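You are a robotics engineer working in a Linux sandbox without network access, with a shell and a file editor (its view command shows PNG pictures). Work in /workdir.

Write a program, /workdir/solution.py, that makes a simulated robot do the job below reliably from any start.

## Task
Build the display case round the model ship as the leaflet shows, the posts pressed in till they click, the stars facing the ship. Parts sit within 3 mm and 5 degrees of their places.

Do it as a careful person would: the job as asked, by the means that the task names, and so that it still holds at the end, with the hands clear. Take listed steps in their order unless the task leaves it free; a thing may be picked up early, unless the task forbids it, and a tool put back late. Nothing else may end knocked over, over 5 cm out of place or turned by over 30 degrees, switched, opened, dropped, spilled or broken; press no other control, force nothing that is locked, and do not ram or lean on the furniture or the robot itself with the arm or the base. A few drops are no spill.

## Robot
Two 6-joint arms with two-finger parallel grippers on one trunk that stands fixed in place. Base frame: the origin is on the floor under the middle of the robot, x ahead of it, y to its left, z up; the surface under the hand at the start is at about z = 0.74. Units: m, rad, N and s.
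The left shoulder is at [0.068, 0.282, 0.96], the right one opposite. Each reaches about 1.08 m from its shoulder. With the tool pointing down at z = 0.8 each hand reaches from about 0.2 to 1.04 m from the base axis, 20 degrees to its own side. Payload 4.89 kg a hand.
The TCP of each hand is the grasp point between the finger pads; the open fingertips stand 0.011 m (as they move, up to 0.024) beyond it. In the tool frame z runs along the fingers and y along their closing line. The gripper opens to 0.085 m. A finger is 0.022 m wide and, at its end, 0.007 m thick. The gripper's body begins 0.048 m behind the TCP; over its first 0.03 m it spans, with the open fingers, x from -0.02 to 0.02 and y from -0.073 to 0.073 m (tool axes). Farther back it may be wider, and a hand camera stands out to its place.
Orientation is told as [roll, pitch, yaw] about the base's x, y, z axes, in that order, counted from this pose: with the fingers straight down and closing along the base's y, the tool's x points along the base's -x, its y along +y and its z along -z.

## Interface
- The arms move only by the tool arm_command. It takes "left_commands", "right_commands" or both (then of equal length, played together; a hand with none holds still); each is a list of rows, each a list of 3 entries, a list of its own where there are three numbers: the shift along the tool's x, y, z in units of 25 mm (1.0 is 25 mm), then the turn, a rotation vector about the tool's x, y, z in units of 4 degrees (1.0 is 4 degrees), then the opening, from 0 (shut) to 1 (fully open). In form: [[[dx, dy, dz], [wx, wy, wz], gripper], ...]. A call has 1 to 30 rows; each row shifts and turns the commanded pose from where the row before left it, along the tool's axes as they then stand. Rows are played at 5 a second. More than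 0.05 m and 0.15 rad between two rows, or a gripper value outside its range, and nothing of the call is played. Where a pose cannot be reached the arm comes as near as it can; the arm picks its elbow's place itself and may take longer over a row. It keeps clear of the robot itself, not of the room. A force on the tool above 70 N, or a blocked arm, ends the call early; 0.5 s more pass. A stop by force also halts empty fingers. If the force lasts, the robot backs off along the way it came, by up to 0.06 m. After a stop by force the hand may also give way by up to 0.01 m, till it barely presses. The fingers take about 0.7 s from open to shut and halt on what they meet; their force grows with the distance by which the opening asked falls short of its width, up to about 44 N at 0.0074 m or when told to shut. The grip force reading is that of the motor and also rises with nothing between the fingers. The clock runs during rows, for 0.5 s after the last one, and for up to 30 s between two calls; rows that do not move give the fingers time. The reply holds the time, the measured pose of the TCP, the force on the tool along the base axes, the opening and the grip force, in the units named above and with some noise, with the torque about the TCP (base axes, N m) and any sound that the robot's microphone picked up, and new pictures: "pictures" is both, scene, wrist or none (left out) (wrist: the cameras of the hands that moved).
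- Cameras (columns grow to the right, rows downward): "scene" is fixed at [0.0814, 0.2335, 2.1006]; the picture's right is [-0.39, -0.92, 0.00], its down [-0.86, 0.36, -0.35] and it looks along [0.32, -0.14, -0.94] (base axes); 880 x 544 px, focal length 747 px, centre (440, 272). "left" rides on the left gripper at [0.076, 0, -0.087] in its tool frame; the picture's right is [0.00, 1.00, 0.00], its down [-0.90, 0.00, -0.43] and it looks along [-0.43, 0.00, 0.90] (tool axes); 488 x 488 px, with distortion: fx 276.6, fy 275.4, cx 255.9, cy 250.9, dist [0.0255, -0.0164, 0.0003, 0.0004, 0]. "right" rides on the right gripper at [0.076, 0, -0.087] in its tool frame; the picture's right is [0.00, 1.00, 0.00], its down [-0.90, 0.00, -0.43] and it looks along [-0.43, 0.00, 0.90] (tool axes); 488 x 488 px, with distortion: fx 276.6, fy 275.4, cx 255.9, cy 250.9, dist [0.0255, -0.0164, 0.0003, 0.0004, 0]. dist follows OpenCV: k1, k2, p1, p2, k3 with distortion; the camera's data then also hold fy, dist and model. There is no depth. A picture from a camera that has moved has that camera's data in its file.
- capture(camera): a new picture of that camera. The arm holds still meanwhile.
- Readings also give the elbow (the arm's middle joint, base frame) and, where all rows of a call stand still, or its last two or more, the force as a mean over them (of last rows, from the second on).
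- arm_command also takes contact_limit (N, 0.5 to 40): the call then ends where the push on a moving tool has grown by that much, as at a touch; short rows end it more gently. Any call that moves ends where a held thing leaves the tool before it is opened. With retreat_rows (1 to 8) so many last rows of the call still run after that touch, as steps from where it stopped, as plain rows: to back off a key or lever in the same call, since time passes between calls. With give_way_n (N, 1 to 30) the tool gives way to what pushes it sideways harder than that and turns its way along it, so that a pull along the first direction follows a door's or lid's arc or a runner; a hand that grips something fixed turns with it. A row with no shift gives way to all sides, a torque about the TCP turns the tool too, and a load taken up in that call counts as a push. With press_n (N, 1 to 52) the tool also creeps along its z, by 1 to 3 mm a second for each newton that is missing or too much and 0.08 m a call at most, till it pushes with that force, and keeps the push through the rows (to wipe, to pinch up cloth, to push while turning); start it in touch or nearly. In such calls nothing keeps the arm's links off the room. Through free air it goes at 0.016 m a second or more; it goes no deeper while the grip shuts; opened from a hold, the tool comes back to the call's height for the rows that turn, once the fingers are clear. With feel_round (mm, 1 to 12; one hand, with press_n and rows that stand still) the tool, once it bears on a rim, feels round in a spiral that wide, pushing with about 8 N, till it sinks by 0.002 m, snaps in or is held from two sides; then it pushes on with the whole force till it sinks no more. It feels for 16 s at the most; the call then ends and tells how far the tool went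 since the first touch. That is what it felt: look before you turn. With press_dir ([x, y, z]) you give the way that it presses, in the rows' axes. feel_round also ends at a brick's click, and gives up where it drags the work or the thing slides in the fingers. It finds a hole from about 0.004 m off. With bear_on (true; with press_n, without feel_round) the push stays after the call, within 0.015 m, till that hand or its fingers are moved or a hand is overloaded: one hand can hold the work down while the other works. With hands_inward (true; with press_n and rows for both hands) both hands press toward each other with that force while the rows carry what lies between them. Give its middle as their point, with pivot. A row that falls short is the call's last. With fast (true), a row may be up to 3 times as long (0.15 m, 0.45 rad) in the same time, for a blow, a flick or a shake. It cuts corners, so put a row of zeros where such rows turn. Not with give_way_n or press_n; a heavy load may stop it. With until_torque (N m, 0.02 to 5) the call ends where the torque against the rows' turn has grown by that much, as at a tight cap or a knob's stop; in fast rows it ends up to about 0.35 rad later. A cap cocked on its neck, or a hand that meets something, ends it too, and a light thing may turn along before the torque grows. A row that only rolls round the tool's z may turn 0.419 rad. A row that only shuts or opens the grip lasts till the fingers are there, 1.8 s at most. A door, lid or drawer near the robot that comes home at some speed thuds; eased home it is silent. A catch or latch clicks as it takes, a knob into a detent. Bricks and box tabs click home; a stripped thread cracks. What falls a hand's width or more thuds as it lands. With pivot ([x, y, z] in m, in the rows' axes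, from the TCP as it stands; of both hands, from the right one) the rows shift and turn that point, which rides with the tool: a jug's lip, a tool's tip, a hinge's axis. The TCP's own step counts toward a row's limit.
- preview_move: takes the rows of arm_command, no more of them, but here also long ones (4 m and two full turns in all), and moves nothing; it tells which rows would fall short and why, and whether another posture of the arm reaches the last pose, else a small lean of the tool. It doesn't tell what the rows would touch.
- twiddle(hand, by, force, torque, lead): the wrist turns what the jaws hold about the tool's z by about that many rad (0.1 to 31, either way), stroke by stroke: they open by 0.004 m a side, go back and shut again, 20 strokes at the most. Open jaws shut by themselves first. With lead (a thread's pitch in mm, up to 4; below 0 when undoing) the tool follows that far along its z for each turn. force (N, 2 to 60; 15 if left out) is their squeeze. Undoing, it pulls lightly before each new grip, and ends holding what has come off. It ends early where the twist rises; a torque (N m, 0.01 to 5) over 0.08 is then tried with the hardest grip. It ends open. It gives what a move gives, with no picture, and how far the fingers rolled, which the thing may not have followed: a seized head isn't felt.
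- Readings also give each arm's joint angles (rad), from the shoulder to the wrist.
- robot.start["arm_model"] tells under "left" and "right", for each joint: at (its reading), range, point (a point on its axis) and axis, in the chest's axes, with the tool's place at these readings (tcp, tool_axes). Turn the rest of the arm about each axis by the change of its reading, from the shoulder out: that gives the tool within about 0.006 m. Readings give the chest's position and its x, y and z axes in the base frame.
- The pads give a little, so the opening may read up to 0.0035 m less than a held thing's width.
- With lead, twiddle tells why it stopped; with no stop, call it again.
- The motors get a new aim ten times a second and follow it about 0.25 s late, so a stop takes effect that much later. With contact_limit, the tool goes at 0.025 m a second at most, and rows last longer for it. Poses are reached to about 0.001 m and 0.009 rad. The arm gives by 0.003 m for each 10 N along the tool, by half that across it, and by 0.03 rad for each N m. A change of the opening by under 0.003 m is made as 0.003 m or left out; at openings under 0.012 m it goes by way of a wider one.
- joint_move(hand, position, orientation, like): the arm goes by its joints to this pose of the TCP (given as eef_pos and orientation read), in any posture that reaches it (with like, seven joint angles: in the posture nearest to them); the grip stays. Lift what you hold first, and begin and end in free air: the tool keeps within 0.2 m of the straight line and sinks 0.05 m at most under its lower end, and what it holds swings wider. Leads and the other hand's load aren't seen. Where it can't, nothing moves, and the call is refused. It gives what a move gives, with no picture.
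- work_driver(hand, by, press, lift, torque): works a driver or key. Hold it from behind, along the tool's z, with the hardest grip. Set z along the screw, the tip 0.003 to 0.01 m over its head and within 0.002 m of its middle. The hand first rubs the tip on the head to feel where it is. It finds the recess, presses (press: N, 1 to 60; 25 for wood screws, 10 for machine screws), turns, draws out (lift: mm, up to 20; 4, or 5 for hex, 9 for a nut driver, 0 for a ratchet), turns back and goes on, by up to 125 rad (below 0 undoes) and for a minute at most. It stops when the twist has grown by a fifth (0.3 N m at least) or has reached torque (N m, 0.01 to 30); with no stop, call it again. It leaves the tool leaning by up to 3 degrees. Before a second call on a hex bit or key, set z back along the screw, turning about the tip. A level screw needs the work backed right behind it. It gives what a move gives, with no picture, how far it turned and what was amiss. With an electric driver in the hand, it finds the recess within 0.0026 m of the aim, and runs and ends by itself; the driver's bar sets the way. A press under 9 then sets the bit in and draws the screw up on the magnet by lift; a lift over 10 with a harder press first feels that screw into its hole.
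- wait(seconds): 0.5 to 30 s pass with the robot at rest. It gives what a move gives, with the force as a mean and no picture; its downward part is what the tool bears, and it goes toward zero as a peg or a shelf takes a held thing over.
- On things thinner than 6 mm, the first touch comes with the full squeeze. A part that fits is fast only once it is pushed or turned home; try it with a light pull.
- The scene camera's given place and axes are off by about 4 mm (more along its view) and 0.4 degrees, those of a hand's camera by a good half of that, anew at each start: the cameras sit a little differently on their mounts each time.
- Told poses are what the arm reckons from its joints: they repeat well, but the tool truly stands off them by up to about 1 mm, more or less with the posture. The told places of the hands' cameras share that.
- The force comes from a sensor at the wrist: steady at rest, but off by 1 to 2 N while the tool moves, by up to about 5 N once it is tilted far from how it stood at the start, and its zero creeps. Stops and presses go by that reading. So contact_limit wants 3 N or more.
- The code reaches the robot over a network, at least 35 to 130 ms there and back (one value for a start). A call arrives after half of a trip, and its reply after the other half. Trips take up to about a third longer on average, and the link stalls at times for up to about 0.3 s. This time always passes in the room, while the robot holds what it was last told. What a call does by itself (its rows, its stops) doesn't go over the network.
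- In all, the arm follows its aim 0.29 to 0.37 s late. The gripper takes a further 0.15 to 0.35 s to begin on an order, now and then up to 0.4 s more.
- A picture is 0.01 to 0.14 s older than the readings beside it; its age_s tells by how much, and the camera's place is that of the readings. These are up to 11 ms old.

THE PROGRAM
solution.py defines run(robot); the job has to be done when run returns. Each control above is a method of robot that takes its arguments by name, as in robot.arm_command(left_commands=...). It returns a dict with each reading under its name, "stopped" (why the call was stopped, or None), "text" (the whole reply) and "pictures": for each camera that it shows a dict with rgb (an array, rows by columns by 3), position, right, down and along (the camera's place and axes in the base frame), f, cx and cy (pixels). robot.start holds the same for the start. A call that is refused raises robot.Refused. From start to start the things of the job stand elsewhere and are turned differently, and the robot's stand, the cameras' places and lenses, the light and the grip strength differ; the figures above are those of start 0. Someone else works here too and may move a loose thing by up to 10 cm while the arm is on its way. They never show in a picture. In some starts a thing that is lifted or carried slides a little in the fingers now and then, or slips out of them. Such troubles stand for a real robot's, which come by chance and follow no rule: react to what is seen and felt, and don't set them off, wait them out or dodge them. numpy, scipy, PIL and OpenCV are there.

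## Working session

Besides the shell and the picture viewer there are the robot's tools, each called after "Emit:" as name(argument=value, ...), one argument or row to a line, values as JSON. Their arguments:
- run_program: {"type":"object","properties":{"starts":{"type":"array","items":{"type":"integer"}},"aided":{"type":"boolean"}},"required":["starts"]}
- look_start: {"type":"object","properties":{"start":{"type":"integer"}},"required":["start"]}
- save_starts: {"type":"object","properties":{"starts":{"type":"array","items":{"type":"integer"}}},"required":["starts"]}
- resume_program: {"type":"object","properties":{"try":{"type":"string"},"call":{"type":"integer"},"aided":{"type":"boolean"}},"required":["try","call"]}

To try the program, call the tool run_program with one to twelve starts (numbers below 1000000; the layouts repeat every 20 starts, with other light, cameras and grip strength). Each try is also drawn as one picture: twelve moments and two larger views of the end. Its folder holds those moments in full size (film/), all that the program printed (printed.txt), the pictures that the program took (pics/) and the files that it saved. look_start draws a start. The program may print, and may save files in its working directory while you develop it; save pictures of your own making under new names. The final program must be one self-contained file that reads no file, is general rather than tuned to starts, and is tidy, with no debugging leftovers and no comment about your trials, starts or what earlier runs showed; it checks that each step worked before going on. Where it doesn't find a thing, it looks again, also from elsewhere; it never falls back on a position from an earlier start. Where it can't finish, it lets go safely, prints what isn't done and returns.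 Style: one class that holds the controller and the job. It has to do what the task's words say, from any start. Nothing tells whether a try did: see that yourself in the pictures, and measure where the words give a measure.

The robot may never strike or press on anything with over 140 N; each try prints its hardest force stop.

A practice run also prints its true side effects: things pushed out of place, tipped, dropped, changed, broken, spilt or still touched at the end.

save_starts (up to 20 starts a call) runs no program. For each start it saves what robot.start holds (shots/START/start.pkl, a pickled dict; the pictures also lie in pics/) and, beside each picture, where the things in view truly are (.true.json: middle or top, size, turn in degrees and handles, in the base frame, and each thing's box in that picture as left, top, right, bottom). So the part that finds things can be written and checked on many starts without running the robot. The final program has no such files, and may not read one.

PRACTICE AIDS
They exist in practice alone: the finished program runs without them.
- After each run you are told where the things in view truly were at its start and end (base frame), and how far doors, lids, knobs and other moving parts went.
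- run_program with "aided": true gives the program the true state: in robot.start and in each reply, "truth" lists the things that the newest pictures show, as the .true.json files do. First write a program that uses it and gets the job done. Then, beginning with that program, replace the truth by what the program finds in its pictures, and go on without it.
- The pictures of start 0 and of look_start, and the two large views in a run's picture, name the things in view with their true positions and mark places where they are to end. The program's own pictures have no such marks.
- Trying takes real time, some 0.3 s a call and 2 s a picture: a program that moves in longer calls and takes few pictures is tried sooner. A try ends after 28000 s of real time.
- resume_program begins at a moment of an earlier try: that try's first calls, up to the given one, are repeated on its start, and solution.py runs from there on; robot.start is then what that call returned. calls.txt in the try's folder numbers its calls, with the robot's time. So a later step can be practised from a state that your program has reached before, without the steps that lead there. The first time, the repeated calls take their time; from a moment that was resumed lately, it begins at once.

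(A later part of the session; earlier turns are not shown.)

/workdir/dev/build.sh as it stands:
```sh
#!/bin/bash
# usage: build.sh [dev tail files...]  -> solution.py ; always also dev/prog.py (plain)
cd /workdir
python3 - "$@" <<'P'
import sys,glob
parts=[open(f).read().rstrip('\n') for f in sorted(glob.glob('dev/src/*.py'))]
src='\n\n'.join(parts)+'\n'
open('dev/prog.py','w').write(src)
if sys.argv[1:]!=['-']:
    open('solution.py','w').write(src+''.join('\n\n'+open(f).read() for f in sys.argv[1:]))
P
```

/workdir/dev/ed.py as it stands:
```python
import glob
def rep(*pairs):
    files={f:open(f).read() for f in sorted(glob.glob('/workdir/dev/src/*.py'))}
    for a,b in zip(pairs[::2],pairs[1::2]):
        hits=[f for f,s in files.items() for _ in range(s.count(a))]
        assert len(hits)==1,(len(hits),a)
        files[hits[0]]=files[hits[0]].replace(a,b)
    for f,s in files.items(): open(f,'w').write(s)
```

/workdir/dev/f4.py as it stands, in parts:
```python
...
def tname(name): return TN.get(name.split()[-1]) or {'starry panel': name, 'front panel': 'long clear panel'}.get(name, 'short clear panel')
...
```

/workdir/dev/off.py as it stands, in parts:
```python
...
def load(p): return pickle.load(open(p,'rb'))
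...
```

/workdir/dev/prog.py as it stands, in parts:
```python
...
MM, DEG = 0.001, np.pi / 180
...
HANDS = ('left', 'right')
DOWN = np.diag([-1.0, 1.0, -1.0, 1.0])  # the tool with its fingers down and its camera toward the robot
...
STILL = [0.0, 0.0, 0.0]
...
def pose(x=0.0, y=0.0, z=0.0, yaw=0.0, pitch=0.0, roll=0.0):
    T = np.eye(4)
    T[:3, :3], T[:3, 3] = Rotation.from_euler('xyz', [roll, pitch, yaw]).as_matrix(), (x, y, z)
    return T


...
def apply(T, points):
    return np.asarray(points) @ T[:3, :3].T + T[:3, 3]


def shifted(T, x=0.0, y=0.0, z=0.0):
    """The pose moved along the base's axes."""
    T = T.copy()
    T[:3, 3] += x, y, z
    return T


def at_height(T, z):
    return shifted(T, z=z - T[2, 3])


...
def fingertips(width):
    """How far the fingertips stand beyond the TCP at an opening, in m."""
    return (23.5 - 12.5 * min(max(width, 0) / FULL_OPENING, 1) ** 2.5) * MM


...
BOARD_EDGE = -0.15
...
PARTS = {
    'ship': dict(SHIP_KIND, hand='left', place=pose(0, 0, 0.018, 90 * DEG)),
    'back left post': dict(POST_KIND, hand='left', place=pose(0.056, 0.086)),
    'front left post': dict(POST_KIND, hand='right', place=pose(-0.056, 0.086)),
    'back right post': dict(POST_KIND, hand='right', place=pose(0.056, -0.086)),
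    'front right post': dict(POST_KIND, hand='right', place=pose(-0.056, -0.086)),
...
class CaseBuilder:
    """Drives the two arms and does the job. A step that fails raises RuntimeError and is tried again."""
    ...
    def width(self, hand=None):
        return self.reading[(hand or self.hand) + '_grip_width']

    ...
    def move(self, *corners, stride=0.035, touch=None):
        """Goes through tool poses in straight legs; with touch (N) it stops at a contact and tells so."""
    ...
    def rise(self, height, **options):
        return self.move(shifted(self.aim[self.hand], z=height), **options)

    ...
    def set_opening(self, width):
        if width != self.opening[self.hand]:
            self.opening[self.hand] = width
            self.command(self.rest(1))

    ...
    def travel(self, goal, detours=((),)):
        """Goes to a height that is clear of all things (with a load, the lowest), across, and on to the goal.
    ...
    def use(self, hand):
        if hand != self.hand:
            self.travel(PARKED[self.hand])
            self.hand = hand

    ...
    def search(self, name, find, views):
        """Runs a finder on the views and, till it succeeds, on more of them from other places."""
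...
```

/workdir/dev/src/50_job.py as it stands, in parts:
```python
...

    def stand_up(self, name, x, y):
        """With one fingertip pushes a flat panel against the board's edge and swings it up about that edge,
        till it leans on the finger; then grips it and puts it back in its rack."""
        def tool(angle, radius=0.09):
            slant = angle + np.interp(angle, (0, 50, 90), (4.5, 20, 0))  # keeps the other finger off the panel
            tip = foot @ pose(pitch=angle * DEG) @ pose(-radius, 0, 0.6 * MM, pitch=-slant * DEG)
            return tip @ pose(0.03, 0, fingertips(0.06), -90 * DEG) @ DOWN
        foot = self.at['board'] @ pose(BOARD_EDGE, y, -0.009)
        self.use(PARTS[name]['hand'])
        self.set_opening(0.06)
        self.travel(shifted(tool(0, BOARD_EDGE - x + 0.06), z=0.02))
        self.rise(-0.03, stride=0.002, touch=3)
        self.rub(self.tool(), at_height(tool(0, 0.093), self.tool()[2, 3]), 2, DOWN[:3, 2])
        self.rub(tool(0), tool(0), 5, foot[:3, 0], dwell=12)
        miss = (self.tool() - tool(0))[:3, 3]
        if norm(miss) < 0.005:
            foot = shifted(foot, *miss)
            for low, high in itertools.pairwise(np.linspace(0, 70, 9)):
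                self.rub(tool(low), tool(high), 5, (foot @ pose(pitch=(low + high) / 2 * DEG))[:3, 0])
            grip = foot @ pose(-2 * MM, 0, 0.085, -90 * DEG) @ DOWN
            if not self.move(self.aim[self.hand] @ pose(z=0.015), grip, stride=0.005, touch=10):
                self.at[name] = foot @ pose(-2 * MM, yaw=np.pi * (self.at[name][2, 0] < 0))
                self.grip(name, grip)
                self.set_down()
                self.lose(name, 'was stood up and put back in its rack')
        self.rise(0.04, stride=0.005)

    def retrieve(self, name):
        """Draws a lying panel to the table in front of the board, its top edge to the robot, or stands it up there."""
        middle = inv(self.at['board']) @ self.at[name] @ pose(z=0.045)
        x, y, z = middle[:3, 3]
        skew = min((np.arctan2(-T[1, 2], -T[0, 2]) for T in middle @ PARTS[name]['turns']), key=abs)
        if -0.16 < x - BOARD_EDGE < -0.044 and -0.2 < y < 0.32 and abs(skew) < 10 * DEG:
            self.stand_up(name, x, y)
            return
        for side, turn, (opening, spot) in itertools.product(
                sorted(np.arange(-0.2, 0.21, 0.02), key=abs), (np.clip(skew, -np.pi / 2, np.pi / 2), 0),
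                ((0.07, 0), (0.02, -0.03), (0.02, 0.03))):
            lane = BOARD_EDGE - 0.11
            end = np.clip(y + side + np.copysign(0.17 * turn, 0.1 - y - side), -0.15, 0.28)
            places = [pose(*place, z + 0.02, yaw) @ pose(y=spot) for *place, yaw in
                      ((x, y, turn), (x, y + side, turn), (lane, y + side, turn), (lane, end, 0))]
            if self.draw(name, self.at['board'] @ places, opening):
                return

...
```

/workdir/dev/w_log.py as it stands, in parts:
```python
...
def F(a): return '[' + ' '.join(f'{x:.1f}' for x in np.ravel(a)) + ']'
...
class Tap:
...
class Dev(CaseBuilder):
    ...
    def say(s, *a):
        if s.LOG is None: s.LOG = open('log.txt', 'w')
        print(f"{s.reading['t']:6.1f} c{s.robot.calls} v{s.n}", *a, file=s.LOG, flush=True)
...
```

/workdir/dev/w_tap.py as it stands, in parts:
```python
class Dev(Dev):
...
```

```bash
cd /workdir/dev; cp -r src src_v7a; python3 - <<'E'
import re
p='/workdir/dev/src/50_job.py'; s=open(p).read()
i=s.index('    def stand_up(self'); j=s.index('    def retrieve(self')
s=s[:i]+'''    def stand_up(self, name, x, y):
        """With one fingertip pushes a flat panel against the board's edge and swings it up till it stands there."""
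        def tool(angle, radius=0.088):
            tip = foot @ pose(pitch=angle * DEG) @ pose(-radius, pitch=(-4.5 - angle) * DEG)
            return tip @ pose(0.02, 0, fingertips(0.04), -90 * DEG) @ DOWN
        foot = self.at['board'] @ pose(BOARD_EDGE - 2 * MM, y, -0.009)
        self.use(PARTS[name]['hand'])
        self.set_opening(0.04)
        self.travel(shifted(tool(0, BOARD_EDGE - x + 0.06), z=0.02))
        self.rise(-0.03, stride=0.002, touch=3)
        self.rise(1.2 * MM)
        self.move(at_height(tool(0), self.aim[self.hand][2, 3]), stride=0.005, touch=6)
        self.rub(tool(0), tool(0), 5, foot[:3, 0], dwell=6)
        if norm((self.tool() - tool(0))[:3, 3]) < 0.005:
            for angle in range(0, 90, 10):
                self.rub(tool(angle), tool(angle + 10), 5, (foot @ pose(pitch=(angle + 5) * DEG))[:3, 0])
            self.at[name] = foot @ pose(yaw=np.pi * (self.at[name][2, 0] < 0))
        self.rise(0.04, stride=0.005)

'''+s[j:]
open(p,'w').write(s)
E
cat > w_x6.py <<'E'
def run(robot):
    now = robot.start
    def key(p):
        d = pickle.load(open(p, 'rb')); return abs(d['reading']['t'] - now['t']) + 100 * norm(np.subtract(d['reading']['left_eef_pos'], now['left_eef_pos']))
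    path = min(CANDS, key=key); d = pickle.load(open(path, 'rb')); s = int(path.split('_start')[1].split('/')[0])
    first = pickle.load(open(f'/workdir/shots/{s % 20}/start.pkl', 'rb'))
    tap = Tap(robot); tap.start = first
    c = Dev(tap); tap.owner = c; c.reading = now
    for k in ('mount', 'at', 'held', 'grasp', 'hand', 'lost', 'home', 'done', 'stand', 'level', 'opening', 'tries'): setattr(c, k, d[k])
    c.aim = {h: c.tool(h) for h in HANDS}
    name = list(c.lost)[0]; Y = apply(inv(c.at['board']), c.lost[name][:3, 3])[1]
    def truth():
        r = c.robot.capture(camera=c.hand)
        t = min((t for t in r['truth'] if t['name'] == tname(name)), key=lambda t: t['centre'][0])
        p = apply(inv(c.at['board']), t['centre']); c.say('panel', F(p / MM), t['yaw'], t['tilt']); return t, p
    def tip(): return apply(inv(c.at['board'] @ pose(BOARD_EDGE, 0, -0.009)) @ c.tool() @ inv(pose(0.02, 0, fingertips(0.04), -90 * DEG) @ DOWN), STILL) / MM
    def rub(*a, **k):
        CaseBuilder.rub(c, *a, **k); c.say('    rub', F(tip()), 'R %.1f' % norm(tip()[[0, 2]]), c.reading[c.hand + '_wrist_force'], F(c.width() / MM))
    c.rub = rub
    for k in range(N):
        c.move(at_height(c.aim[c.hand], 0.9)); c.at.pop(name, None); c.travel(c.at['board'] @ pose(-0.2, Y, 0.15, -90 * DEG) @ DOWN)
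        t, (x, y, z) = truth(); Y = y
        if z > 0.02:
            c.move(*[c.at['board'] @ pose(a, y, b, -90 * DEG) @ DOWN for a, b in ((-0.15, 0.15), (-0.15, 0.094), (-0.2, 0.094), (-0.2, 0.15))], stride=0.01)
            t, (x, y, z) = truth()
        c.at[name] = pose(*t['centre'], (t['yaw'] + 90) * DEG) @ pose(0.045, pitch=-np.pi / 2)
        c.say('==', k)
        if x > -0.19 or abs(t['yaw'] % 180 - 90) > 10: c.retrieve(name); continue
        CaseBuilder.stand_up(c, name, x, y); truth()
E
python3 - <<'E'
import pickle,re
for r,n in (('052_start20',57),('052_start19',126),('052_start21',0),('052_start16',0)):
    L=open(f'/workdir/runs/{r}/log.txt').read().splitlines()
    print(r,[l[:70] for l in L if 'STAND UP' in l][:4])
E
```

```text
052_start20 [' 556.3 c277 v56 STAND UP right panel [-260.1 215.9]', ' 655.1 c316 v66 STAND UP right panel [-201.3 213.0]', ' 748.2 c353 v76 STAND UP right panel [-200.9 213.0]', ' 846.5 c392 v86 STAND UP right panel [-201.6 212.9]']
052_start19 [' 985.1 c434 v125 STAND UP left panel [-274.5 125.6]', '1076.8 c471 v135 STAND UP left panel [-202.8 124.5]', '1169.0 c510 v145 STAND UP left panel [-202.5 125.0]', '1257.1 c547 v155 STAND UP left panel [-202.5 125.1]']
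052_start21 [' 598.5 c291 v66 STAND UP right panel [-260.1 49.6]', ' 692.7 c330 v76 STAND UP right panel [-194.6 50.3]', '1263.1 c580 v142 STAND UP front panel [-247.8 114.2]', '1352.2 c617 v152 STAND UP front panel [-201.8 115.2]']
052_start16 [' 523.2 c271 v56 STAND UP right panel [-253.8 -48.1]', ' 995.8 c487 v105 STAND UP front panel [-258.1 214.1]']
```

```bash
cd /workdir/dev; cat > w_c.py <<'E'
N = 5
CANDS = [f'/workdir/runs/{r}/v{n:03d}.pkl' for r, n in (('052_start20', 56), ('052_start19', 125), ('052_start21', 142), ('052_start16', 105))]
E
python3 - <<'E'
import pickle
exec(open('/workdir/dev/w_c.py').read())
for p in CANDS:
    d=pickle.load(open(p,'rb')); print(p,d['calls'],list(d['lost']),d['held'])
E
./build.sh dev/w_log.py dev/w_c.py dev/w_x6.py
```

```text
/workdir/runs/052_start20/v056.pkl 277 ['right panel'] None
/workdir/runs/052_start19/v125.pkl 434 ['left panel'] None
/workdir/runs/052_start21/v142.pkl 580 ['front panel'] None
/workdir/runs/052_start16/v105.pkl 487 ['front panel'] None
```

Emit:
resume_program(
  try="052_start20",
  call=277,
  aided=true,
)

```text
start 20: the program ran to its end; ended at 650 s after 52 calls; force stops 0; side effects: none; picture: runs/053_start20/film.png
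truly, at the start (base frame, m): model ship middle [0.506, 0.368, 0.764], turned -177.0 degrees; short clear panel middle [0.553, 0.225, 0.794], turned -90.0 degrees; short clear panel middle [0.603, 0.225, 0.794], turned -90.0 degrees; long clear panel middle [0.653, 0.225, 0.794], turned -90.0 degrees; starry panel middle [0.703, 0.225, 0.794], turned -90.0 degrees; clear cover middle [0.678, -0.25, 0.772], turned -90.0 degrees; corner post middle [0.528, -0.165, 0.808], turned -90.0 degrees; corner post middle [0.528, -0.225, 0.808], turned -90.0 degrees; corner post middle [0.528, -0.285, 0.808], turned -90.0 degrees; corner post middle [0.528, -0.345, 0.808], turned -90.0 degrees; black plinth middle [0.623, 0.0, 0.774], turned -90.0 degrees; project board middle [0.628, 0.0, 0.756], turned -90.0 degrees; leaflet middle [0.883, 0.0, 0.873], turned -90.0 degrees
truly, at the end (base frame, m): model ship middle [0.623, -0.008, 0.806], turned -90.0 degrees; short clear panel middle [0.433, 0.211, 0.741], turned -90.0 degrees; short clear panel middle [0.603, 0.225, 0.794], turned -90.0 degrees; long clear panel middle [0.653, 0.225, 0.794], turned -90.0 degrees; starry panel middle [0.678, 0.0, 0.818], turned -90.0 degrees; clear cover middle [0.678, -0.25, 0.772], turned -90.0 degrees; corner post middle [0.679, 0.086, 0.817], turned -90.0 degrees; corner post middle [0.567, 0.086, 0.817], turned -90.0 degrees; corner post middle [0.679, -0.086, 0.817], turned -90.0 degrees; corner post middle [0.567, -0.086, 0.817], turned -90.0 degrees; black plinth middle [0.623, 0.0, 0.774], turned -90.0 degrees; project board middle [0.628, 0.0, 0.756], turned -90.0 degrees
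```

```bash
cd /workdir; cut -c1-150 runs/053_start20/log.txt | head -80
```

```text
 565.8 c4 v0 panel [-259.6 215.6 -7.0] -84.0 90
 565.8 c4 v0 == 0
 579.3 c10 v0     rub [-122.3 215.5 2.8] R 122.3 [-0.7, 0.8, 3.1] [40.4]
 582.1 c12 v0 panel [-227.6 211.6 -7.0] -90.0 90
 585.6 c15 v0 panel [-227.6 211.6 -7.0] -90.0 90
 585.6 c15 v0 == 1
 597.3 c20 v0     rub [-98.3 211.9 4.0] R 98.3 [0.2, -0.4, 2.2] [40.4]
 600.1 c22 v0 panel [-204.6 212.5 -7.0] -90.0 90
 603.4 c25 v0 panel [-204.6 212.5 -7.0] -90.0 90
 603.4 c25 v0 == 2
 614.3 c30 v0     rub [-86.0 211.6 3.9] R 86.1 [-2.3, 1.8, 4.1] [40.4]
 617.1 c32 v0 panel [-194.6 211.5 -7.0] -90.0 90
 620.4 c35 v0 panel [-194.6 211.5 -7.0] -90.0 90
 620.4 c35 v0 == 3
 631.0 c40 v0     rub [-85.9 210.7 4.0] R 86.0 [-2.4, 1.8, 3.2] [40.4]
 633.8 c42 v0 panel [-194.6 211.5 -7.0] -90.0 90
 637.1 c45 v0 panel [-194.6 211.5 -7.0] -90.0 90
 637.1 c45 v0 == 4
 647.5 c50 v0     rub [-85.2 211.6 4.2] R 85.3 [-1.2, 1.1, 3.1] [40.4]
 650.3 c52 v0 panel [-194.6 211.5 -7.0] -90.0 90
```

```bash
cd /workdir/dev; cat > /tmp/e.py <<'E'
import sys; sys.path.insert(0,'/workdir/dev')
from ed import rep
rep('''        self.rise(1.2 * MM)
        self.move(at_height(tool(0), self.aim[self.hand][2, 3]), stride=0.005, touch=6)
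        self.rub(tool(0), tool(0), 5, foot[:3, 0], dwell=6)
''','''        self.rub(self.tool(), at_height(tool(0), self.tool()[2, 3]), 2, DOWN[:3, 2])
        self.rub(tool(0), tool(0), 5, foot[:3, 0], dwell=12)
''')
E
python3 /tmp/e.py; ./build.sh dev/w_log.py dev/w_c.py dev/w_x6.py
```

```text
(no output)
```

Emit:
resume_program(
  try="052_start20",
  call=277,
  aided=true,
)

```text
start 20: the program ran to its end; ended at 728 s after 94 calls; force stops 0; side effects: none; picture: runs/054_start20/film.png
truly, at the start (base frame, m): model ship middle [0.506, 0.368, 0.764], turned -177.0 degrees; short clear panel middle [0.553, 0.225, 0.794], turned -90.0 degrees; short clear panel middle [0.603, 0.225, 0.794], turned -90.0 degrees; long clear panel middle [0.653, 0.225, 0.794], turned -90.0 degrees; starry panel middle [0.703, 0.225, 0.794], turned -90.0 degrees; clear cover middle [0.678, -0.25, 0.772], turned -90.0 degrees; corner post middle [0.528, -0.165, 0.808], turned -90.0 degrees; corner post middle [0.528, -0.225, 0.808], turned -90.0 degrees; corner post middle [0.528, -0.285, 0.808], turned -90.0 degrees; corner post middle [0.528, -0.345, 0.808], turned -90.0 degrees; black plinth middle [0.623, 0.0, 0.774], turned -90.0 degrees; project board middle [0.628, 0.0, 0.756], turned -90.0 degrees; leaflet middle [0.883, 0.0, 0.873], turned -90.0 degrees
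truly, at the end (base frame, m): model ship middle [0.623, -0.008, 0.806], turned -90.0 degrees; short clear panel middle [0.477, 0.211, 0.785], turned -90.0 degrees; short clear panel middle [0.604, 0.225, 0.794], turned -90.0 degrees; long clear panel middle [0.654, 0.225, 0.794], turned -90.0 degrees; starry panel middle [0.679, 0.0, 0.818], turned -90.0 degrees; clear cover middle [0.678, -0.25, 0.772], turned -90.0 degrees; corner post middle [0.679, 0.086, 0.817], turned -90.0 degrees; corner post middle [0.567, 0.086, 0.817], turned -90.0 degrees; corner post middle [0.679, -0.086, 0.817], turned -90.0 degrees; corner post middle [0.567, -0.086, 0.817], turned -90.0 degrees; black plinth middle [0.623, 0.0, 0.774], turned -90.0 degrees; project board middle [0.629, 0.0, 0.756], turned -90.0 degrees; leaflet middle [0.883, 0.0, 0.873], turned -90.0 degrees
```

```bash
cd /workdir; cut -c1-150 runs/054_start20/log.txt | head -80
```

```text
 565.8 c4 v0 panel [-259.6 215.6 -7.0] -84.0 90
 565.8 c4 v0 == 0
 577.3 c8 v0     rub [-90.0 215.7 1.6] R 90.0 [0.0, -0.9, 1.7] [40.4]
 580.7 c9 v0     rub [-88.8 215.6 1.5] R 88.8 [-5.2, -0.5, 2.3] [41.3]
 582.3 c10 v0     rub [-87.8 215.7 16.4] R 89.3 [-4.4, 0.6, 0.7] [40.8]
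 583.9 c11 v0     rub [-83.7 215.8 31.7] R 89.5 [-5.1, 2.0, 2.0] [41.3]
 585.5 c12 v0     rub [-77.0 215.6 45.7] R 89.5 [-5.0, 0.1, 2.8] [41.3]
 587.1 c13 v0     rub [-68.5 215.4 58.7] R 90.2 [-4.3, 1.4, 3.2] [40.8]
 588.7 c14 v0     rub [-57.5 215.1 70.0] R 90.5 [-3.0, 1.0, 3.9] [40.8]
 590.3 c15 v0     rub [-44.5 215.1 79.3] R 91.0 [-1.1, -0.2, 3.4] [40.4]
 591.8 c16 v0     rub [-30.2 215.1 85.6] R 90.8 [-0.9, -0.2, 5.8] [40.4]
 593.4 c17 v0     rub [-15.2 215.2 89.6] R 90.9 [-0.2, 1.2, 4.0] [40.4]
 595.0 c18 v0     rub [0.6 215.0 91.1] R 91.1 [0.6, 1.7, 3.3] [40.4]
 597.8 c19 v0   heard thud None tcp [496.2 214.4 891.2]
 597.8 c20 v0 panel [-202.6 212.5 -7.0] -90.0 90
 600.9 c23 v0 panel [-202.6 212.5 -7.0] -90.0 90
 600.9 c23 v0 == 1
 608.2 c26 v0     rub [-90.3 212.3 1.8] R 90.3 [0.3, 0.3, 0.2] [40.0]
 611.5 c27 v0     rub [-88.6 212.4 1.3] R 88.6 [-5.0, 0.2, 2.1] [41.3]
 613.1 c28 v0     rub [-87.5 212.2 16.3] R 89.0 [-4.3, 0.8, 0.7] [40.8]
 614.7 c29 v0     rub [-83.8 212.1 31.5] R 89.5 [-4.4, 1.6, 1.4] [40.8]
 616.3 c30 v0     rub [-77.2 212.4 45.8] R 89.7 [-4.7, 0.1, 3.6] [41.3]
 617.9 c31 v0     rub [-68.3 212.2 58.9] R 90.2 [-3.8, -0.1, 3.2] [40.8]
 619.5 c32 v0     rub [-57.4 211.9 70.4] R 90.8 [-1.5, -0.2, 2.1] [40.4]
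 621.1 c33 v0     rub [-44.8 212.0 79.2] R 91.0 [-0.9, -0.2, 3.1] [40.4]
 622.7 c34 v0     rub [-30.9 211.9 85.3] R 90.7 [-1.1, 1.2, 3.5] [40.4]
 624.2 c35 v0     rub [-14.6 211.9 89.6] R 90.8 [0.1, 0.3, 4.5] [40.4]
 625.8 c36 v0     rub [0.4 211.7 90.8] R 90.8 [0.2, 1.0, 3.9] [40.4]
 628.6 c38 v0 panel [-150.6 212.5 37.0] -90.0 180
 631.7 c41 v0 panel [-150.6 212.5 37.0] -90.0 180
 637.4 c42 v0   heard thud None tcp [427.6 212.5 897.2]
 637.4 c43 v0 panel [-202.6 212.5 -7.0] -90.0 90
 637.4 c43 v0 == 2
 644.7 c46 v0     rub [-89.7 212.4 1.7] R 89.8 [0.6, 0.6, -0.2] [40.0]
 648.1 c47 v0     rub [-88.4 212.2 1.3] R 88.4 [-6.0, 0.1, 1.9] [41.3]
 649.7 c48 v0     rub [-87.4 212.4 16.2] R 88.9 [-4.4, 0.5, 0.7] [40.8]
 651.3 c49 v0     rub [-83.5 212.3 32.0] R 89.4 [-4.2, 0.0, 1.5] [40.8]
 652.9 c50 v0     rub [-76.9 212.3 45.9] R 89.5 [-4.0, 2.3, 2.6] [40.8]
 654.5 c51 v0     rub [-67.9 212.2 59.0] R 89.9 [-4.0, 1.3, 4.2] [40.8]
 656.1 c52 v0     rub [-56.9 212.3 70.4] R 90.5 [-3.5, 1.3, 3.3] [40.8]
 657.6 c53 v0     rub [-44.0 211.9 79.1] R 90.5 [-2.2, 0.6, 4.7] [40.8]
 659.2 c54 v0     rub [-30.5 211.9 85.5] R 90.8 [-1.1, 0.9, 4.0] [40.4]
 660.8 c55 v0     rub [-14.8 212.2 89.6] R 90.8 [-0.4, -1.1, 3.7] [40.4]
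 662.4 c56 v0     rub [0.3 212.0 90.8] R 90.8 [-0.3, 0.1, 2.8] [40.4]
 665.2 c57 v0   heard thud None tcp [496.1 211.5 891.3]
 665.2 c58 v0 panel [-202.6 212.5 -7.0] -90.0 90
 668.3 c61 v0 panel [-202.6 212.5 -7.0] -90.0 90
 668.3 c61 v0 == 3
 675.9 c64 v0     rub [-89.8 212.7 1.5] R 89.8 [0.4, 0.8, 1.3] [40.4]
 679.3 c65 v0     rub [-88.8 212.6 1.2] R 88.8 [-3.5, 2.4, 1.4] [40.8]
 680.9 c66 v0     rub [-87.4 212.4 16.3] R 88.9 [-4.6, 0.3, 0.5] [40.8]
 682.4 c67 v0     rub [-83.6 212.6 31.7] R 89.4 [-3.8, 0.6, 1.4] [40.8]
 684.0 c68 v0     rub [-76.9 212.5 45.3] R 89.2 [-5.5, 1.7, 3.4] [41.3]
 685.6 c69 v0     rub [-67.7 212.4 59.0] R 89.8 [-3.9, 0.7, 2.4] [40.8]
 687.2 c70 v0     rub [-57.1 212.5 69.7] R 90.1 [-3.3, -0.6, 4.2] [40.8]
 688.8 c71 v0     rub [-43.8 212.3 79.3] R 90.5 [-2.5, 1.1, 4.0] [40.8]
 690.4 c72 v0     rub [-29.9 212.1 85.5] R 90.5 [-1.4, 0.5, 4.3] [40.4]
 692.0 c73 v0     rub [-14.2 212.4 89.6] R 90.7 [0.4, 1.5, 3.8] [40.4]
 693.6 c74 v0     rub [0.8 212.2 90.6] R 90.6 [0.5, 0.8, 5.8] [40.4]
 696.4 c75 v0   heard thud None tcp [496.2 212.6 891.1]
 696.4 c76 v0 panel [-203.6 211.5 -7.0] -90.0 90
 699.5 c79 v0 panel [-203.6 211.5 -7.0] -90.0 90
 699.5 c79 v0 == 4
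 707.0 c82 v0     rub [-89.8 211.5 1.7] R 89.8 [1.0, 0.8, 0.9] [40.0]
 710.4 c83 v0     rub [-88.1 211.8 1.5] R 88.1 [-4.8, 0.7, 2.4] [41.3]
 712.0 c84 v0     rub [-87.2 211.4 16.3] R 88.7 [-5.2, 0.2, 0.7] [41.3]
 713.6 c85 v0     rub [-83.2 211.4 31.0] R 88.8 [-4.8, 0.7, 1.6] [41.3]
 715.2 c86 v0     rub [-76.5 211.5 46.1] R 89.3 [-5.6, 0.1, 2.8] [41.3]
 716.8 c87 v0     rub [-67.6 211.5 58.9] R 89.6 [-3.6, 1.2, 3.4] [40.8]
 718.3 c88 v0     rub [-56.7 211.5 70.3] R 90.3 [-1.9, 1.8, 3.9] [40.8]
 719.9 c89 v0     rub [-44.1 211.5 79.2] R 90.6 [-1.4, -0.5, 3.4] [40.4]
 721.5 c90 v0     rub [-30.0 211.4 85.4] R 90.5 [-0.6, -1.5, 3.7] [40.4]
 723.1 c91 v0     rub [-14.6 211.3 89.7] R 90.9 [-0.7, -0.5, 3.1] [40.4]
 724.7 c92 v0     rub [0.5 211.4 90.8] R 90.8 [0.2, -0.3, 4.8] [40.4]
 727.5 c94 v0 panel [-150.6 211.5 37.0] -90.0 180
```

```bash
cd /workdir/dev; cat > /tmp/e.py <<'E'
import sys; sys.path.insert(0,'/workdir/dev')
from ed import rep
rep('''            self.at[name] = foot @ pose(yaw=np.pi * (self.at[name][2, 0] < 0))
''','''            if (self.tool() - tool(90))[2, 3] > -0.003:  # the finger is not behind the top edge, but on it
                self.rub(tool(90), tool(92), 3, DOWN[:3, 2])
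            self.at[name] = foot @ pose(yaw=np.pi * (self.at[name][2, 0] < 0))
''')
E
python3 /tmp/e.py; ./build.sh dev/w_log.py dev/w_c.py dev/w_x6.py
```

```text
(no output)
```

Emit:
resume_program(
  try="052_start20",
  call=277,
  aided=true,
)

```text
start 20: the program ran to its end; ended at 746 s after 108 calls; force stops 0; side effects: none; picture: runs/055_start20/film.png
truly, at the start (base frame, m): model ship middle [0.506, 0.368, 0.764], turned -177.0 degrees; short clear panel middle [0.553, 0.225, 0.794], turned -90.0 degrees; short clear panel middle [0.603, 0.225, 0.794], turned -90.0 degrees; long clear panel middle [0.653, 0.225, 0.794], turned -90.0 degrees; starry panel middle [0.703, 0.225, 0.794], turned -90.0 degrees; clear cover middle [0.678, -0.25, 0.772], turned -90.0 degrees; corner post middle [0.528, -0.165, 0.808], turned -90.0 degrees; corner post middle [0.528, -0.225, 0.808], turned -90.0 degrees; corner post middle [0.528, -0.285, 0.808], turned -90.0 degrees; corner post middle [0.528, -0.345, 0.808], turned -90.0 degrees; black plinth middle [0.623, 0.0, 0.774], turned -90.0 degrees; project board middle [0.628, 0.0, 0.756], turned -90.0 degrees; leaflet middle [0.883, 0.0, 0.873], turned -90.0 degrees
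truly, at the end (base frame, m): model ship middle [0.623, -0.008, 0.806], turned -90.0 degrees; short clear panel middle [0.479, 0.212, 0.785], turned -90.0 degrees; short clear panel middle [0.603, 0.225, 0.794], turned -90.0 degrees; long clear panel middle [0.653, 0.225, 0.794], turned -90.0 degrees; starry panel middle [0.679, 0.0, 0.818], turned -90.0 degrees; clear cover middle [0.678, -0.25, 0.772], turned -90.0 degrees; corner post middle [0.679, 0.086, 0.817], turned -90.0 degrees; corner post middle [0.567, 0.086, 0.817], turned -90.0 degrees; corner post middle [0.679, -0.086, 0.817], turned -90.0 degrees; corner post middle [0.567, -0.086, 0.817], turned -90.0 degrees; black plinth middle [0.623, 0.0, 0.774], turned -90.0 degrees; project board middle [0.628, 0.0, 0.756], turned -90.0 degrees; leaflet middle [0.883, 0.0, 0.873], turned -90.0 degrees
```

Emit:
resume_program(
  try="052_start16",
  call=487,
  aided=true,
)

```text
start 16: the program ran to its end; ended at 1179 s after 109 calls; force stops 0; side effects: none; picture: runs/056_start16/film.png
truly, at the start (base frame, m): model ship middle [0.745, 0.395, 0.764], turned -171.0 degrees; short clear panel middle [0.603, 0.225, 0.794], turned -90.0 degrees; short clear panel middle [0.653, 0.225, 0.794], turned -90.0 degrees; long clear panel middle [0.703, 0.225, 0.794], turned -90.0 degrees; starry panel middle [0.753, 0.225, 0.794], turned -90.0 degrees; clear cover middle [0.728, -0.25, 0.772], turned -90.0 degrees; corner post middle [0.578, -0.165, 0.808], turned -90.0 degrees; corner post middle [0.578, -0.225, 0.808], turned -90.0 degrees; corner post middle [0.578, -0.285, 0.808], turned -90.0 degrees; corner post middle [0.578, -0.345, 0.808], turned -90.0 degrees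; black plinth middle [0.673, 0.0, 0.774], turned -90.0 degrees; project board middle [0.678, 0.0, 0.756], turned -90.0 degrees; leaflet middle [0.933, 0.0, 0.873], turned -90.0 degrees
truly, at the end (base frame, m): model ship middle [0.674, -0.009, 0.806], turned -91.0 degrees; short clear panel middle [0.674, -0.086, 0.818], turned 179.0 degrees; short clear panel middle [0.675, 0.086, 0.818], turned -1.0 degrees; long clear panel middle [0.53, 0.207, 0.785], turned -90.0 degrees; starry panel middle [0.731, -0.002, 0.818], turned -91.0 degrees; clear cover middle [0.729, -0.25, 0.772], turned -90.0 degrees; corner post middle [0.732, 0.085, 0.817], turned -91.0 degrees; corner post middle [0.62, 0.086, 0.817], turned -91.0 degrees; corner post middle [0.729, -0.087, 0.817], turned -90.0 degrees; corner post middle [0.617, -0.086, 0.817], turned -90.0 degrees; black plinth middle [0.674, 0.0, 0.774], turned -91.0 degrees; project board middle [0.679, 0.0, 0.756], turned -90.0 degrees; leaflet middle [0.933, 0.0, 0.873], turned -90.0 degrees
```

```bash
cd /workdir; for r in 055_start20 056_start16; do echo == $r; grep -vE 'rub \[-[3-8][0-9]\.' runs/$r/log.txt | cut -c1-150 | head -60; done
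```

```text
== 055_start20
 565.7 c4 v0 panel [-259.6 215.6 -7.0] -84.0 90
 565.7 c4 v0 == 0
 593.4 c17 v0     rub [-14.8 215.2 89.9] R 91.1 [-0.4, 0.7, 4.6] [40.4]
 595.0 c18 v0     rub [-0.3 215.1 90.9] R 90.9 [0.4, 1.2, 3.2] [40.4]
 596.0 c19 v0     rub [3.5 215.2 91.0] R 91.1 [0.5, 1.6, 2.6] [40.0]
 598.7 c21 v0 panel [-129.6 213.5 2.0] -90.0 90
 602.0 c24 v0 panel [-129.6 213.5 2.0] -90.0 90
 602.0 c24 v0 == 1
 612.1 c28 v0 press 4 {'rows': 2} [498.0 213.3 767.1] [0.5, 0.6, 2.7] False
 613.1 c29 v0     rub [20.5 193.7 6.4] R 21.5 [-0.3, 1.5, 5.7] [70.3]
 614.5 c30 v0     rub [5.9 193.9 6.7] R 9.0 [1.8, 1.3, 2.6] [70.3]
 615.8 c31 v0     rub [-7.6 193.5 6.5] R 10.0 [2.2, -0.1, 4.6] [70.3]
 617.2 c32 v0     rub [-23.0 194.0 5.3] R 23.6 [0.3, 0.8, 1.3] [70.1]
 619.5 c34 v0 press 4 {'rows': 2} [454.5 213.4 765.7] [0.3, 0.7, 2.7] False
 623.2 c37 v0 press 4 {'rows': 2} [439.9 213.1 764.3] [0.7, 0.9, 2.7] False
 627.1 c40 v0 press 4 {'rows': 2} [425.9 213.1 758.3] [0.7, 0.0, 2.9] False
 631.3 c43 v0     rub [-94.3 193.5 -2.4] R 94.3 [1.7, 0.5, 3.2] [70.3]
 632.7 c44 v0     rub [-109.4 193.3 -2.1] R 109.4 [1.5, 0.8, 3.2] [70.3]
 633.7 c45 v0     rub [-109.4 193.2 -2.2] R 109.5 [1.6, 0.9, 3.4] [70.3]
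 641.5 c49 v0 panel [-251.6 213.6 -7.0] -90.0 90
 641.5 c49 v0 == 2
 668.7 c62 v0     rub [-14.4 213.8 84.7] R 85.9 [1.0, 0.9, 0.3] [40.0]
 670.3 c63 v0     rub [1.4 213.8 80.9] R 80.9 [0.6, 0.2, 0.9] [40.0]
 673.0 c65 v0 panel [-131.6 212.5 2.0] -90.0 90
 676.2 c68 v0 panel [-131.6 212.5 2.0] -90.0 90
 676.2 c68 v0 == 3
 686.1 c72 v0 press 4 {'rows': 2} [496.0 211.3 767.5] [0.2, 2.0, 2.9] False
 687.0 c73 v0     rub [18.3 191.8 6.9] R 19.6 [0.0, 1.8, 3.3] [70.1]
 688.4 c74 v0     rub [3.9 192.2 6.8] R 7.9 [1.9, 0.3, 3.0] [70.3]
 689.8 c75 v0     rub [-10.7 192.7 6.5] R 12.5 [1.4, 0.1, 3.1] [70.3]
 691.2 c76 v0     rub [-25.3 192.6 4.8] R 25.8 [0.5, 1.4, -0.2] [70.1]
 693.5 c78 v0 press 4 {'rows': 2} [452.4 212.2 765.3] [1.0, 1.6, 3.0] False
 698.8 c82 v0 press 4 {'rows': 2} [423.8 212.0 758.4] [0.5, 1.1, 3.2] False
 703.0 c85 v0     rub [-95.9 192.8 -2.4] R 95.9 [3.8, 0.4, 6.2] [70.3]
 704.4 c86 v0     rub [-110.9 192.6 -2.3] R 111.0 [2.0, 0.7, 3.1] [70.3]
 705.4 c87 v0     rub [-110.9 192.6 -2.3] R 111.0 [1.8, 0.6, 3.1] [70.3]
 713.1 c91 v0 panel [-250.6 212.6 -7.0] -90.0 90
 713.1 c91 v0 == 4
 724.0 c95 v0     rub [-90.2 213.4 1.5] R 90.2 [-0.2, 0.8, 0.0] [40.0]
 738.5 c103 v0     rub [-29.5 212.5 85.7] R 90.7 [-1.1, 0.4, 4.6] [40.4]
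 740.1 c104 v0     rub [-14.6 212.7 89.7] R 90.8 [0.1, -0.6, 3.7] [40.4]
 741.7 c105 v0     rub [0.9 212.4 91.0] R 91.0 [0.5, 0.0, 4.6] [40.4]
 742.7 c106 v0     rub [3.5 212.5 90.8] R 90.9 [0.6, 1.5, 2.2] [40.0]
 745.5 c108 v0 panel [-148.6 212.5 37.0] -90.0 177
== 056_start16
1004.9 c4 v0 panel [-258.5 214.4 -10.0] -85.0 90
1004.9 c4 v0 == 0
1031.0 c17 v0     rub [-13.8 215.0 80.7] R 81.9 [-0.3, 0.6, 0.8] [40.0]
1032.4 c18 v0     rub [1.7 214.9 77.4] R 77.4 [-0.6, 0.3, 0.6] [40.0]
1035.1 c20 v0 panel [-131.5 212.6 -1.0] -88.0 90
1038.0 c23 v0 panel [-131.5 212.6 -1.0] -88.0 90
1038.0 c23 v0 == 1
1047.2 c27 v0 press 4 {'rows': 2} [547.0 211.7 770.1] [-0.7, 0.6, 3.5] False
1048.1 c28 v0     rub [19.3 192.3 6.5] R 20.3 [-0.6, 0.2, 3.4] [70.1]
1049.4 c29 v0     rub [5.2 192.3 6.8] R 8.6 [1.6, 0.7, 3.0] [70.1]
1050.7 c30 v0     rub [-10.0 192.5 6.6] R 12.0 [0.5, 2.0, 4.7] [70.3]
1052.0 c31 v0     rub [-24.5 192.3 5.4] R 25.1 [-0.6, 1.1, 1.4] [70.1]
1054.1 c33 v0 press 4 {'rows': 2} [503.6 211.8 768.4] [-0.4, 1.4, 3.8] False
1057.5 c36 v0 press 4 {'rows': 2} [488.7 211.9 766.8] [-0.4, 1.3, 2.9] False
1062.4 c40 v0 press 4 {'rows': 2} [460.4 211.5 761.3] [0.6, 1.9, 3.1] False
1065.7 c43 v0 press 4 {'rows': 2} [445.9 211.9 761.3] [0.2, 0.3, 3.1] False
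1067.0 c44 v0     rub [-95.5 192.3 -2.4] R 95.5 [0.6, 1.4, 5.9] [70.3]
1068.3 c45 v0     rub [-110.4 192.5 -2.2] R 110.5 [0.4, -0.4, 5.4] [70.1]
1069.4 c46 v0     rub [-111.4 187.0 -2.2] R 111.4 [-0.7, 2.0, 3.6] [70.1]
1076.8 c50 v0 panel [-238.5 207.4 -10.0] -91.0 90
1076.8 c50 v0 == 2
1087.0 c54 v0     rub [-90.1 207.1 1.3] R 90.1 [-1.0, 1.0, 0.2] [40.0]
1102.1 c63 v0     rub [-15.9 207.3 89.3] R 90.7 [-1.5, 1.7, 3.2] [40.0]
1103.6 c64 v0     rub [-0.6 207.3 90.5] R 90.5 [-0.5, 0.2, 5.9] [40.4]
1104.5 c65 v0     rub [2.4 207.2 90.7] R 90.8 [-0.6, -0.2, 4.2] [40.0]
1107.1 c67 v0 panel [-149.5 208.6 34.0] -90.0 178
1110.2 c70 v0 panel [-149.5 208.6 34.0] -90.0 178
1115.9 c71 v0   heard thud None tcp [478.2 208.3 900.2]
1115.9 c72 v0 panel [-202.5 208.5 -10.0] -90.0 90
1115.9 c72 v0 == 3
1138.0 c84 v0     rub [-15.1 208.4 89.7] R 90.9 [-1.5, 0.0, 3.4] [40.0]
1139.5 c85 v0     rub [0.7 208.2 90.7] R 90.7 [0.0, -0.1, 3.5] [40.0]
1140.4 c86 v0     rub [2.9 208.4 90.8] R 90.8 [-0.2, 2.1, 3.9] [40.0]
1143.1 c88 v0 panel [-148.5 208.6 34.0] -90.0 178
1146.1 c91 v0 panel [-148.5 208.6 34.0] -90.0 178
1151.9 c92 v0   heard thud None tcp [478.3 208.4 900.1]
1151.9 c93 v0 panel [-201.5 208.5 -10.0] -90.0 90
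1151.9 c93 v0 == 4
1174.0 c105 v0     rub [-14.3 208.1 89.5] R 90.6 [-0.9, 1.3, 3.5] [40.0]
1175.5 c106 v0     rub [0.3 207.9 90.7] R 90.7 [-1.0, 0.2, 4.1] [40.0]
1176.4 c107 v0     rub [3.7 207.7 90.8] R 90.9 [-0.3, 2.1, 3.5] [40.0]
1179.1 c109 v0 panel [-148.5 207.6 34.0] -90.0 177
```

```bash
cd /workdir/dev; cat > /tmp/e.py <<'E'
import sys; sys.path.insert(0,'/workdir/dev')
from ed import rep
rep('''            for angle in range(0, 90, 10):
                self.rub(tool(angle), tool(angle + 10), 5, (foot @ pose(pitch=(angle + 5) * DEG))[:3, 0])
''','''            for angle in range(0, 88, 11):
                self.rub(tool(angle), tool(angle + 11), 5, (foot @ pose(pitch=(angle + 5.5) * DEG))[:3, 0])
''','''(self.tool() - tool(90))[2, 3] > -0.003:''','''(self.tool() - tool(88))[2, 3] > -0.001:''',
'self.rub(tool(90), tool(92), 3, DOWN[:3, 2])','self.rub(tool(88), tool(91), 3, DOWN[:3, 2])')
E
python3 /tmp/e.py; sed -i 's/^N = 5/N = 7/' w_c.py; ./build.sh dev/w_log.py dev/w_c.py dev/w_x6.py
cat > t18.py <<'E'
import re,glob
q=[]
for f in sorted(glob.glob('/workdir/runs/0[1-5]*/log.txt')):
    L=open(f).read().splitlines()
    for a,b in zip(L,L[1:]):
        if 'locate ship' in b and ('locate' in a and 'locate ship' not in a or 'plinth q' in a):
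            m=re.search(r'q (\S+) moved \[(.*?)\]',b); t=re.search(r'tilt \S+/(\d+)',b)
            q.append((float(m[1]),f.split('/')[3],b.split()[2],m[2],t and t[1], a.split('locate ')[-1][:12]))
q.sort(); print(len(q))
for x in q[:25]: print(x)
import numpy as np; print(np.quantile([x[0] for x in q],[.01,.05,.25,.5]))
print([x for x in q if x[4] and int(x[4])>1])
E
python3 t18.py
```

```text
721
(0.48, '023_start183', 'v33', '2.7 -2.7 1.5 0.1 -0.9 -1.2', '18', 'back left po')
(0.53, '052_start16', 'v119', '1.9 -0.8 0.9 -1.7 2.5 2.6', '13', 'front panel ')
(0.68, '024_start229', 'v20', '-0.1 0.1 1.1 -1.2 0.2 -0.4', None, ' 130.4 c65 v')
(0.69, '024_start229', 'v41', '-0.2 -0.2 0.9 -0.2 0.4 -0.5', None, 'left panel q')
(0.69, '041_start6', 'v99', '0.2 -0.7 0.4 -1.2 0.5 0.3', '0', 'front panel ')
(0.71, '024_start229', 'v44', '-0.1 0.1 0.7 -0.3 0.5 -0.4', None, 'front panel ')
(0.71, '041_start6', 'v85', '0.2 -0.6 0.8 -0.1 0.8 -0.3', '0', 'left panel q')
(0.72, '041_start6', 'v57', '0.3 -0.6 0.5 -0.9 1.0 -0.2', '0', 'starry panel')
(0.72, '041_start6', 'v71', '0.3 -0.4 1.0 -0.6 0.7 -0.1', '0', 'right panel ')
(0.73, '041_start6', 'v31', '0.4 -0.1 1.0 -0.5 0.5 0.0', '0', ' 193.1 c87 v')
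(0.73, '041_start6', 'v34', '0.2 -0.1 0.5 -0.4 0.1 -0.2', '0', 'back left po')
(0.73, '052_start23', 'v112', '0.2 -0.6 0.3 -0.4 -0.0 -0.6', '0', 'right panel ')
(0.74, '024_start229', 'v38', '-0.0 -0.1 0.8 0.0 0.5 -0.5', None, 'right panel ')
(0.75, '019_start142', 'v59', '0.5 -0.1 0.9 -0.4 0.1 -0.6', '0', 'right panel ')
(0.75, '019_start181', 'v68', '0.2 -0.0 0.9 0.0 -0.3 -0.0', '0', 'starry panel')
(0.75, '019_start181', 'v71', '0.2 -0.2 0.9 -0.2 0.3 -0.3', '0', 'right panel ')
(0.75, '024_start229', 'v23', '-0.1 0.4 1.5 0.2 -1.1 -0.1', None, 'back left po')
(0.76, '015_start1', 'v25', '0.2 1.2 3.1 0.9 -0.3 -0.2', '0', 'front left p')
(0.76, '016_start142', 'v34', '0.5 -0.1 0.8 -0.1 0.2 -0.9', '0', 'back left po')
(0.76, '017_start212', 'v31', '-0.1 0.8 2.4 -0.3 -0.1 -0.0', None, 'front right ')
(0.76, '017_start217', 'v31', '0.3 0.3 1.8 -0.1 -0.3 -0.3', None, 'front right ')
(0.76, '018_start170', 'v19', '0.2 0.0 1.7 0.0 0.4 -0.3', '0', ' 124.0 c57 v')
(0.76, '019_start142', 'v19', '0.4 0.0 0.9 0.2 -0.2 -0.1', '0', ' 116.4 c55 v')
(0.76, '052_start13', 'v42', '0.2 0.5 2.0 0.0 -0.2 -0.0', '0', 'front right ')
(0.76, '052_start17', 'v40', '0.4 0.0 1.0 0.4 0.0 -0.6', '0', 'back right p')
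[0.72 0.77 0.84 0.87]
[(0.48, '023_start183', 'v33', '2.7 -2.7 1.5 0.1 -0.9 -1.2', '18', 'back left po'), (0.53, '052_start16', 'v119', '1.9 -0.8 0.9 -1.7 2.5 2.6', '13', 'front panel ')]
```

Emit:
resume_program(
  try="052_start20",
  call=277,
  aided=true,
)

```text
start 20: the program ran to its end; ended at 807 s after 137 calls; force stops 0; side effects: none; picture: runs/057_start20/film.png
truly, at the start (base frame, m): model ship middle [0.506, 0.368, 0.764], turned -177.0 degrees; short clear panel middle [0.553, 0.225, 0.794], turned -90.0 degrees; short clear panel middle [0.603, 0.225, 0.794], turned -90.0 degrees; long clear panel middle [0.653, 0.225, 0.794], turned -90.0 degrees; starry panel middle [0.703, 0.225, 0.794], turned -90.0 degrees; clear cover middle [0.678, -0.25, 0.772], turned -90.0 degrees; corner post middle [0.528, -0.165, 0.808], turned -90.0 degrees; corner post middle [0.528, -0.225, 0.808], turned -90.0 degrees; corner post middle [0.528, -0.285, 0.808], turned -90.0 degrees; corner post middle [0.528, -0.345, 0.808], turned -90.0 degrees; black plinth middle [0.623, 0.0, 0.774], turned -90.0 degrees; project board middle [0.628, 0.0, 0.756], turned -90.0 degrees; leaflet middle [0.883, 0.0, 0.873], turned -90.0 degrees
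truly, at the end (base frame, m): model ship middle [0.623, -0.008, 0.806], turned -90.0 degrees; short clear panel middle [0.477, 0.212, 0.785], turned -90.0 degrees; short clear panel middle [0.604, 0.225, 0.794], turned -90.0 degrees; long clear panel middle [0.654, 0.225, 0.794], turned -90.0 degrees; starry panel middle [0.679, 0.0, 0.818], turned -90.0 degrees; clear cover middle [0.678, -0.25, 0.772], turned -90.0 degrees; corner post middle [0.679, 0.086, 0.817], turned -90.0 degrees; corner post middle [0.567, 0.086, 0.817], turned -90.0 degrees; corner post middle [0.679, -0.086, 0.817], turned -90.0 degrees; corner post middle [0.567, -0.086, 0.817], turned -90.0 degrees; black plinth middle [0.623, 0.0, 0.774], turned -90.0 degrees; project board middle [0.629, 0.0, 0.756], turned -90.0 degrees; leaflet middle [0.883, 0.0, 0.873], turned -90.0 degrees
```

Emit:
resume_program(
  try="052_start16",
  call=487,
  aided=true,
)

```text
start 16: the program ran to its end; ended at 1220 s after 135 calls; force stops 0; side effects: none; picture: runs/058_start16/film.png
truly, at the start (base frame, m): model ship middle [0.745, 0.395, 0.764], turned -171.0 degrees; short clear panel middle [0.603, 0.225, 0.794], turned -90.0 degrees; short clear panel middle [0.653, 0.225, 0.794], turned -90.0 degrees; long clear panel middle [0.703, 0.225, 0.794], turned -90.0 degrees; starry panel middle [0.753, 0.225, 0.794], turned -90.0 degrees; clear cover middle [0.728, -0.25, 0.772], turned -90.0 degrees; corner post middle [0.578, -0.165, 0.808], turned -90.0 degrees; corner post middle [0.578, -0.225, 0.808], turned -90.0 degrees; corner post middle [0.578, -0.285, 0.808], turned -90.0 degrees; corner post middle [0.578, -0.345, 0.808], turned -90.0 degrees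; black plinth middle [0.673, 0.0, 0.774], turned -90.0 degrees; project board middle [0.678, 0.0, 0.756], turned -90.0 degrees; leaflet middle [0.933, 0.0, 0.873], turned -90.0 degrees
truly, at the end (base frame, m): model ship middle [0.674, -0.009, 0.806], turned -91.0 degrees; short clear panel middle [0.674, -0.086, 0.818], turned 179.0 degrees; short clear panel middle [0.675, 0.086, 0.818], turned -1.0 degrees; long clear panel middle [0.529, 0.205, 0.785], turned -90.0 degrees; starry panel middle [0.731, -0.002, 0.818], turned -91.0 degrees; clear cover middle [0.729, -0.25, 0.772], turned -90.0 degrees; corner post middle [0.732, 0.085, 0.817], turned -91.0 degrees; corner post middle [0.62, 0.086, 0.817], turned -91.0 degrees; corner post middle [0.729, -0.087, 0.817], turned -90.0 degrees; corner post middle [0.617, -0.086, 0.817], turned -90.0 degrees; black plinth middle [0.675, 0.0, 0.774], turned -91.0 degrees; project board middle [0.68, 0.0, 0.756], turned -90.0 degrees; leaflet middle [0.933, 0.0, 0.873], turned -90.0 degrees
```

Emit:
resume_program(
  try="052_start21",
  call=580,
  aided=true,
)

```text
start 21: the program ran to its end; ended at 1504 s after 138 calls; force stops 0; side effects: none; picture: runs/059_start21/film.png
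truly, at the start (base frame, m): model ship middle [0.663, 0.347, 0.764], turned 82.0 degrees; short clear panel middle [0.703, 0.225, 0.794], turned -90.0 degrees; short clear panel middle [0.753, 0.225, 0.794], turned -90.0 degrees; long clear panel middle [0.803, 0.225, 0.794], turned -90.0 degrees; starry panel middle [0.853, 0.225, 0.794], turned -90.0 degrees; clear cover middle [0.828, -0.25, 0.772], turned -90.0 degrees; corner post middle [0.678, -0.165, 0.808], turned -90.0 degrees; corner post middle [0.678, -0.225, 0.808], turned -90.0 degrees; corner post middle [0.678, -0.285, 0.808], turned -90.0 degrees; corner post middle [0.678, -0.345, 0.808], turned -90.0 degrees; black plinth middle [0.773, 0.0, 0.774], turned -90.0 degrees; project board middle [0.778, 0.0, 0.756], turned -90.0 degrees
truly, at the end (base frame, m): model ship middle [0.776, -0.008, 0.806], turned -90.0 degrees; short clear panel middle [0.776, -0.085, 0.818], turned 0.0 degrees; short clear panel middle [0.776, 0.086, 0.818], turned 0.0 degrees; long clear panel middle [0.649, 0.108, 0.75], turned -88.0 degrees; starry panel middle [0.832, 0.0, 0.818], turned -90.0 degrees; clear cover middle [0.829, -0.25, 0.772], turned -90.0 degrees; corner post middle [0.832, 0.087, 0.817], turned -90.0 degrees; corner post middle [0.72, 0.087, 0.817], turned -90.0 degrees; corner post middle [0.832, -0.085, 0.817], turned -90.0 degrees; corner post middle [0.72, -0.085, 0.817], turned -90.0 degrees; black plinth middle [0.776, 0.001, 0.774], turned -90.0 degrees; project board middle [0.78, 0.0, 0.756], turned -90.0 degrees; leaflet middle [1.033, 0.0, 0.873], turned -90.0 degrees
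```

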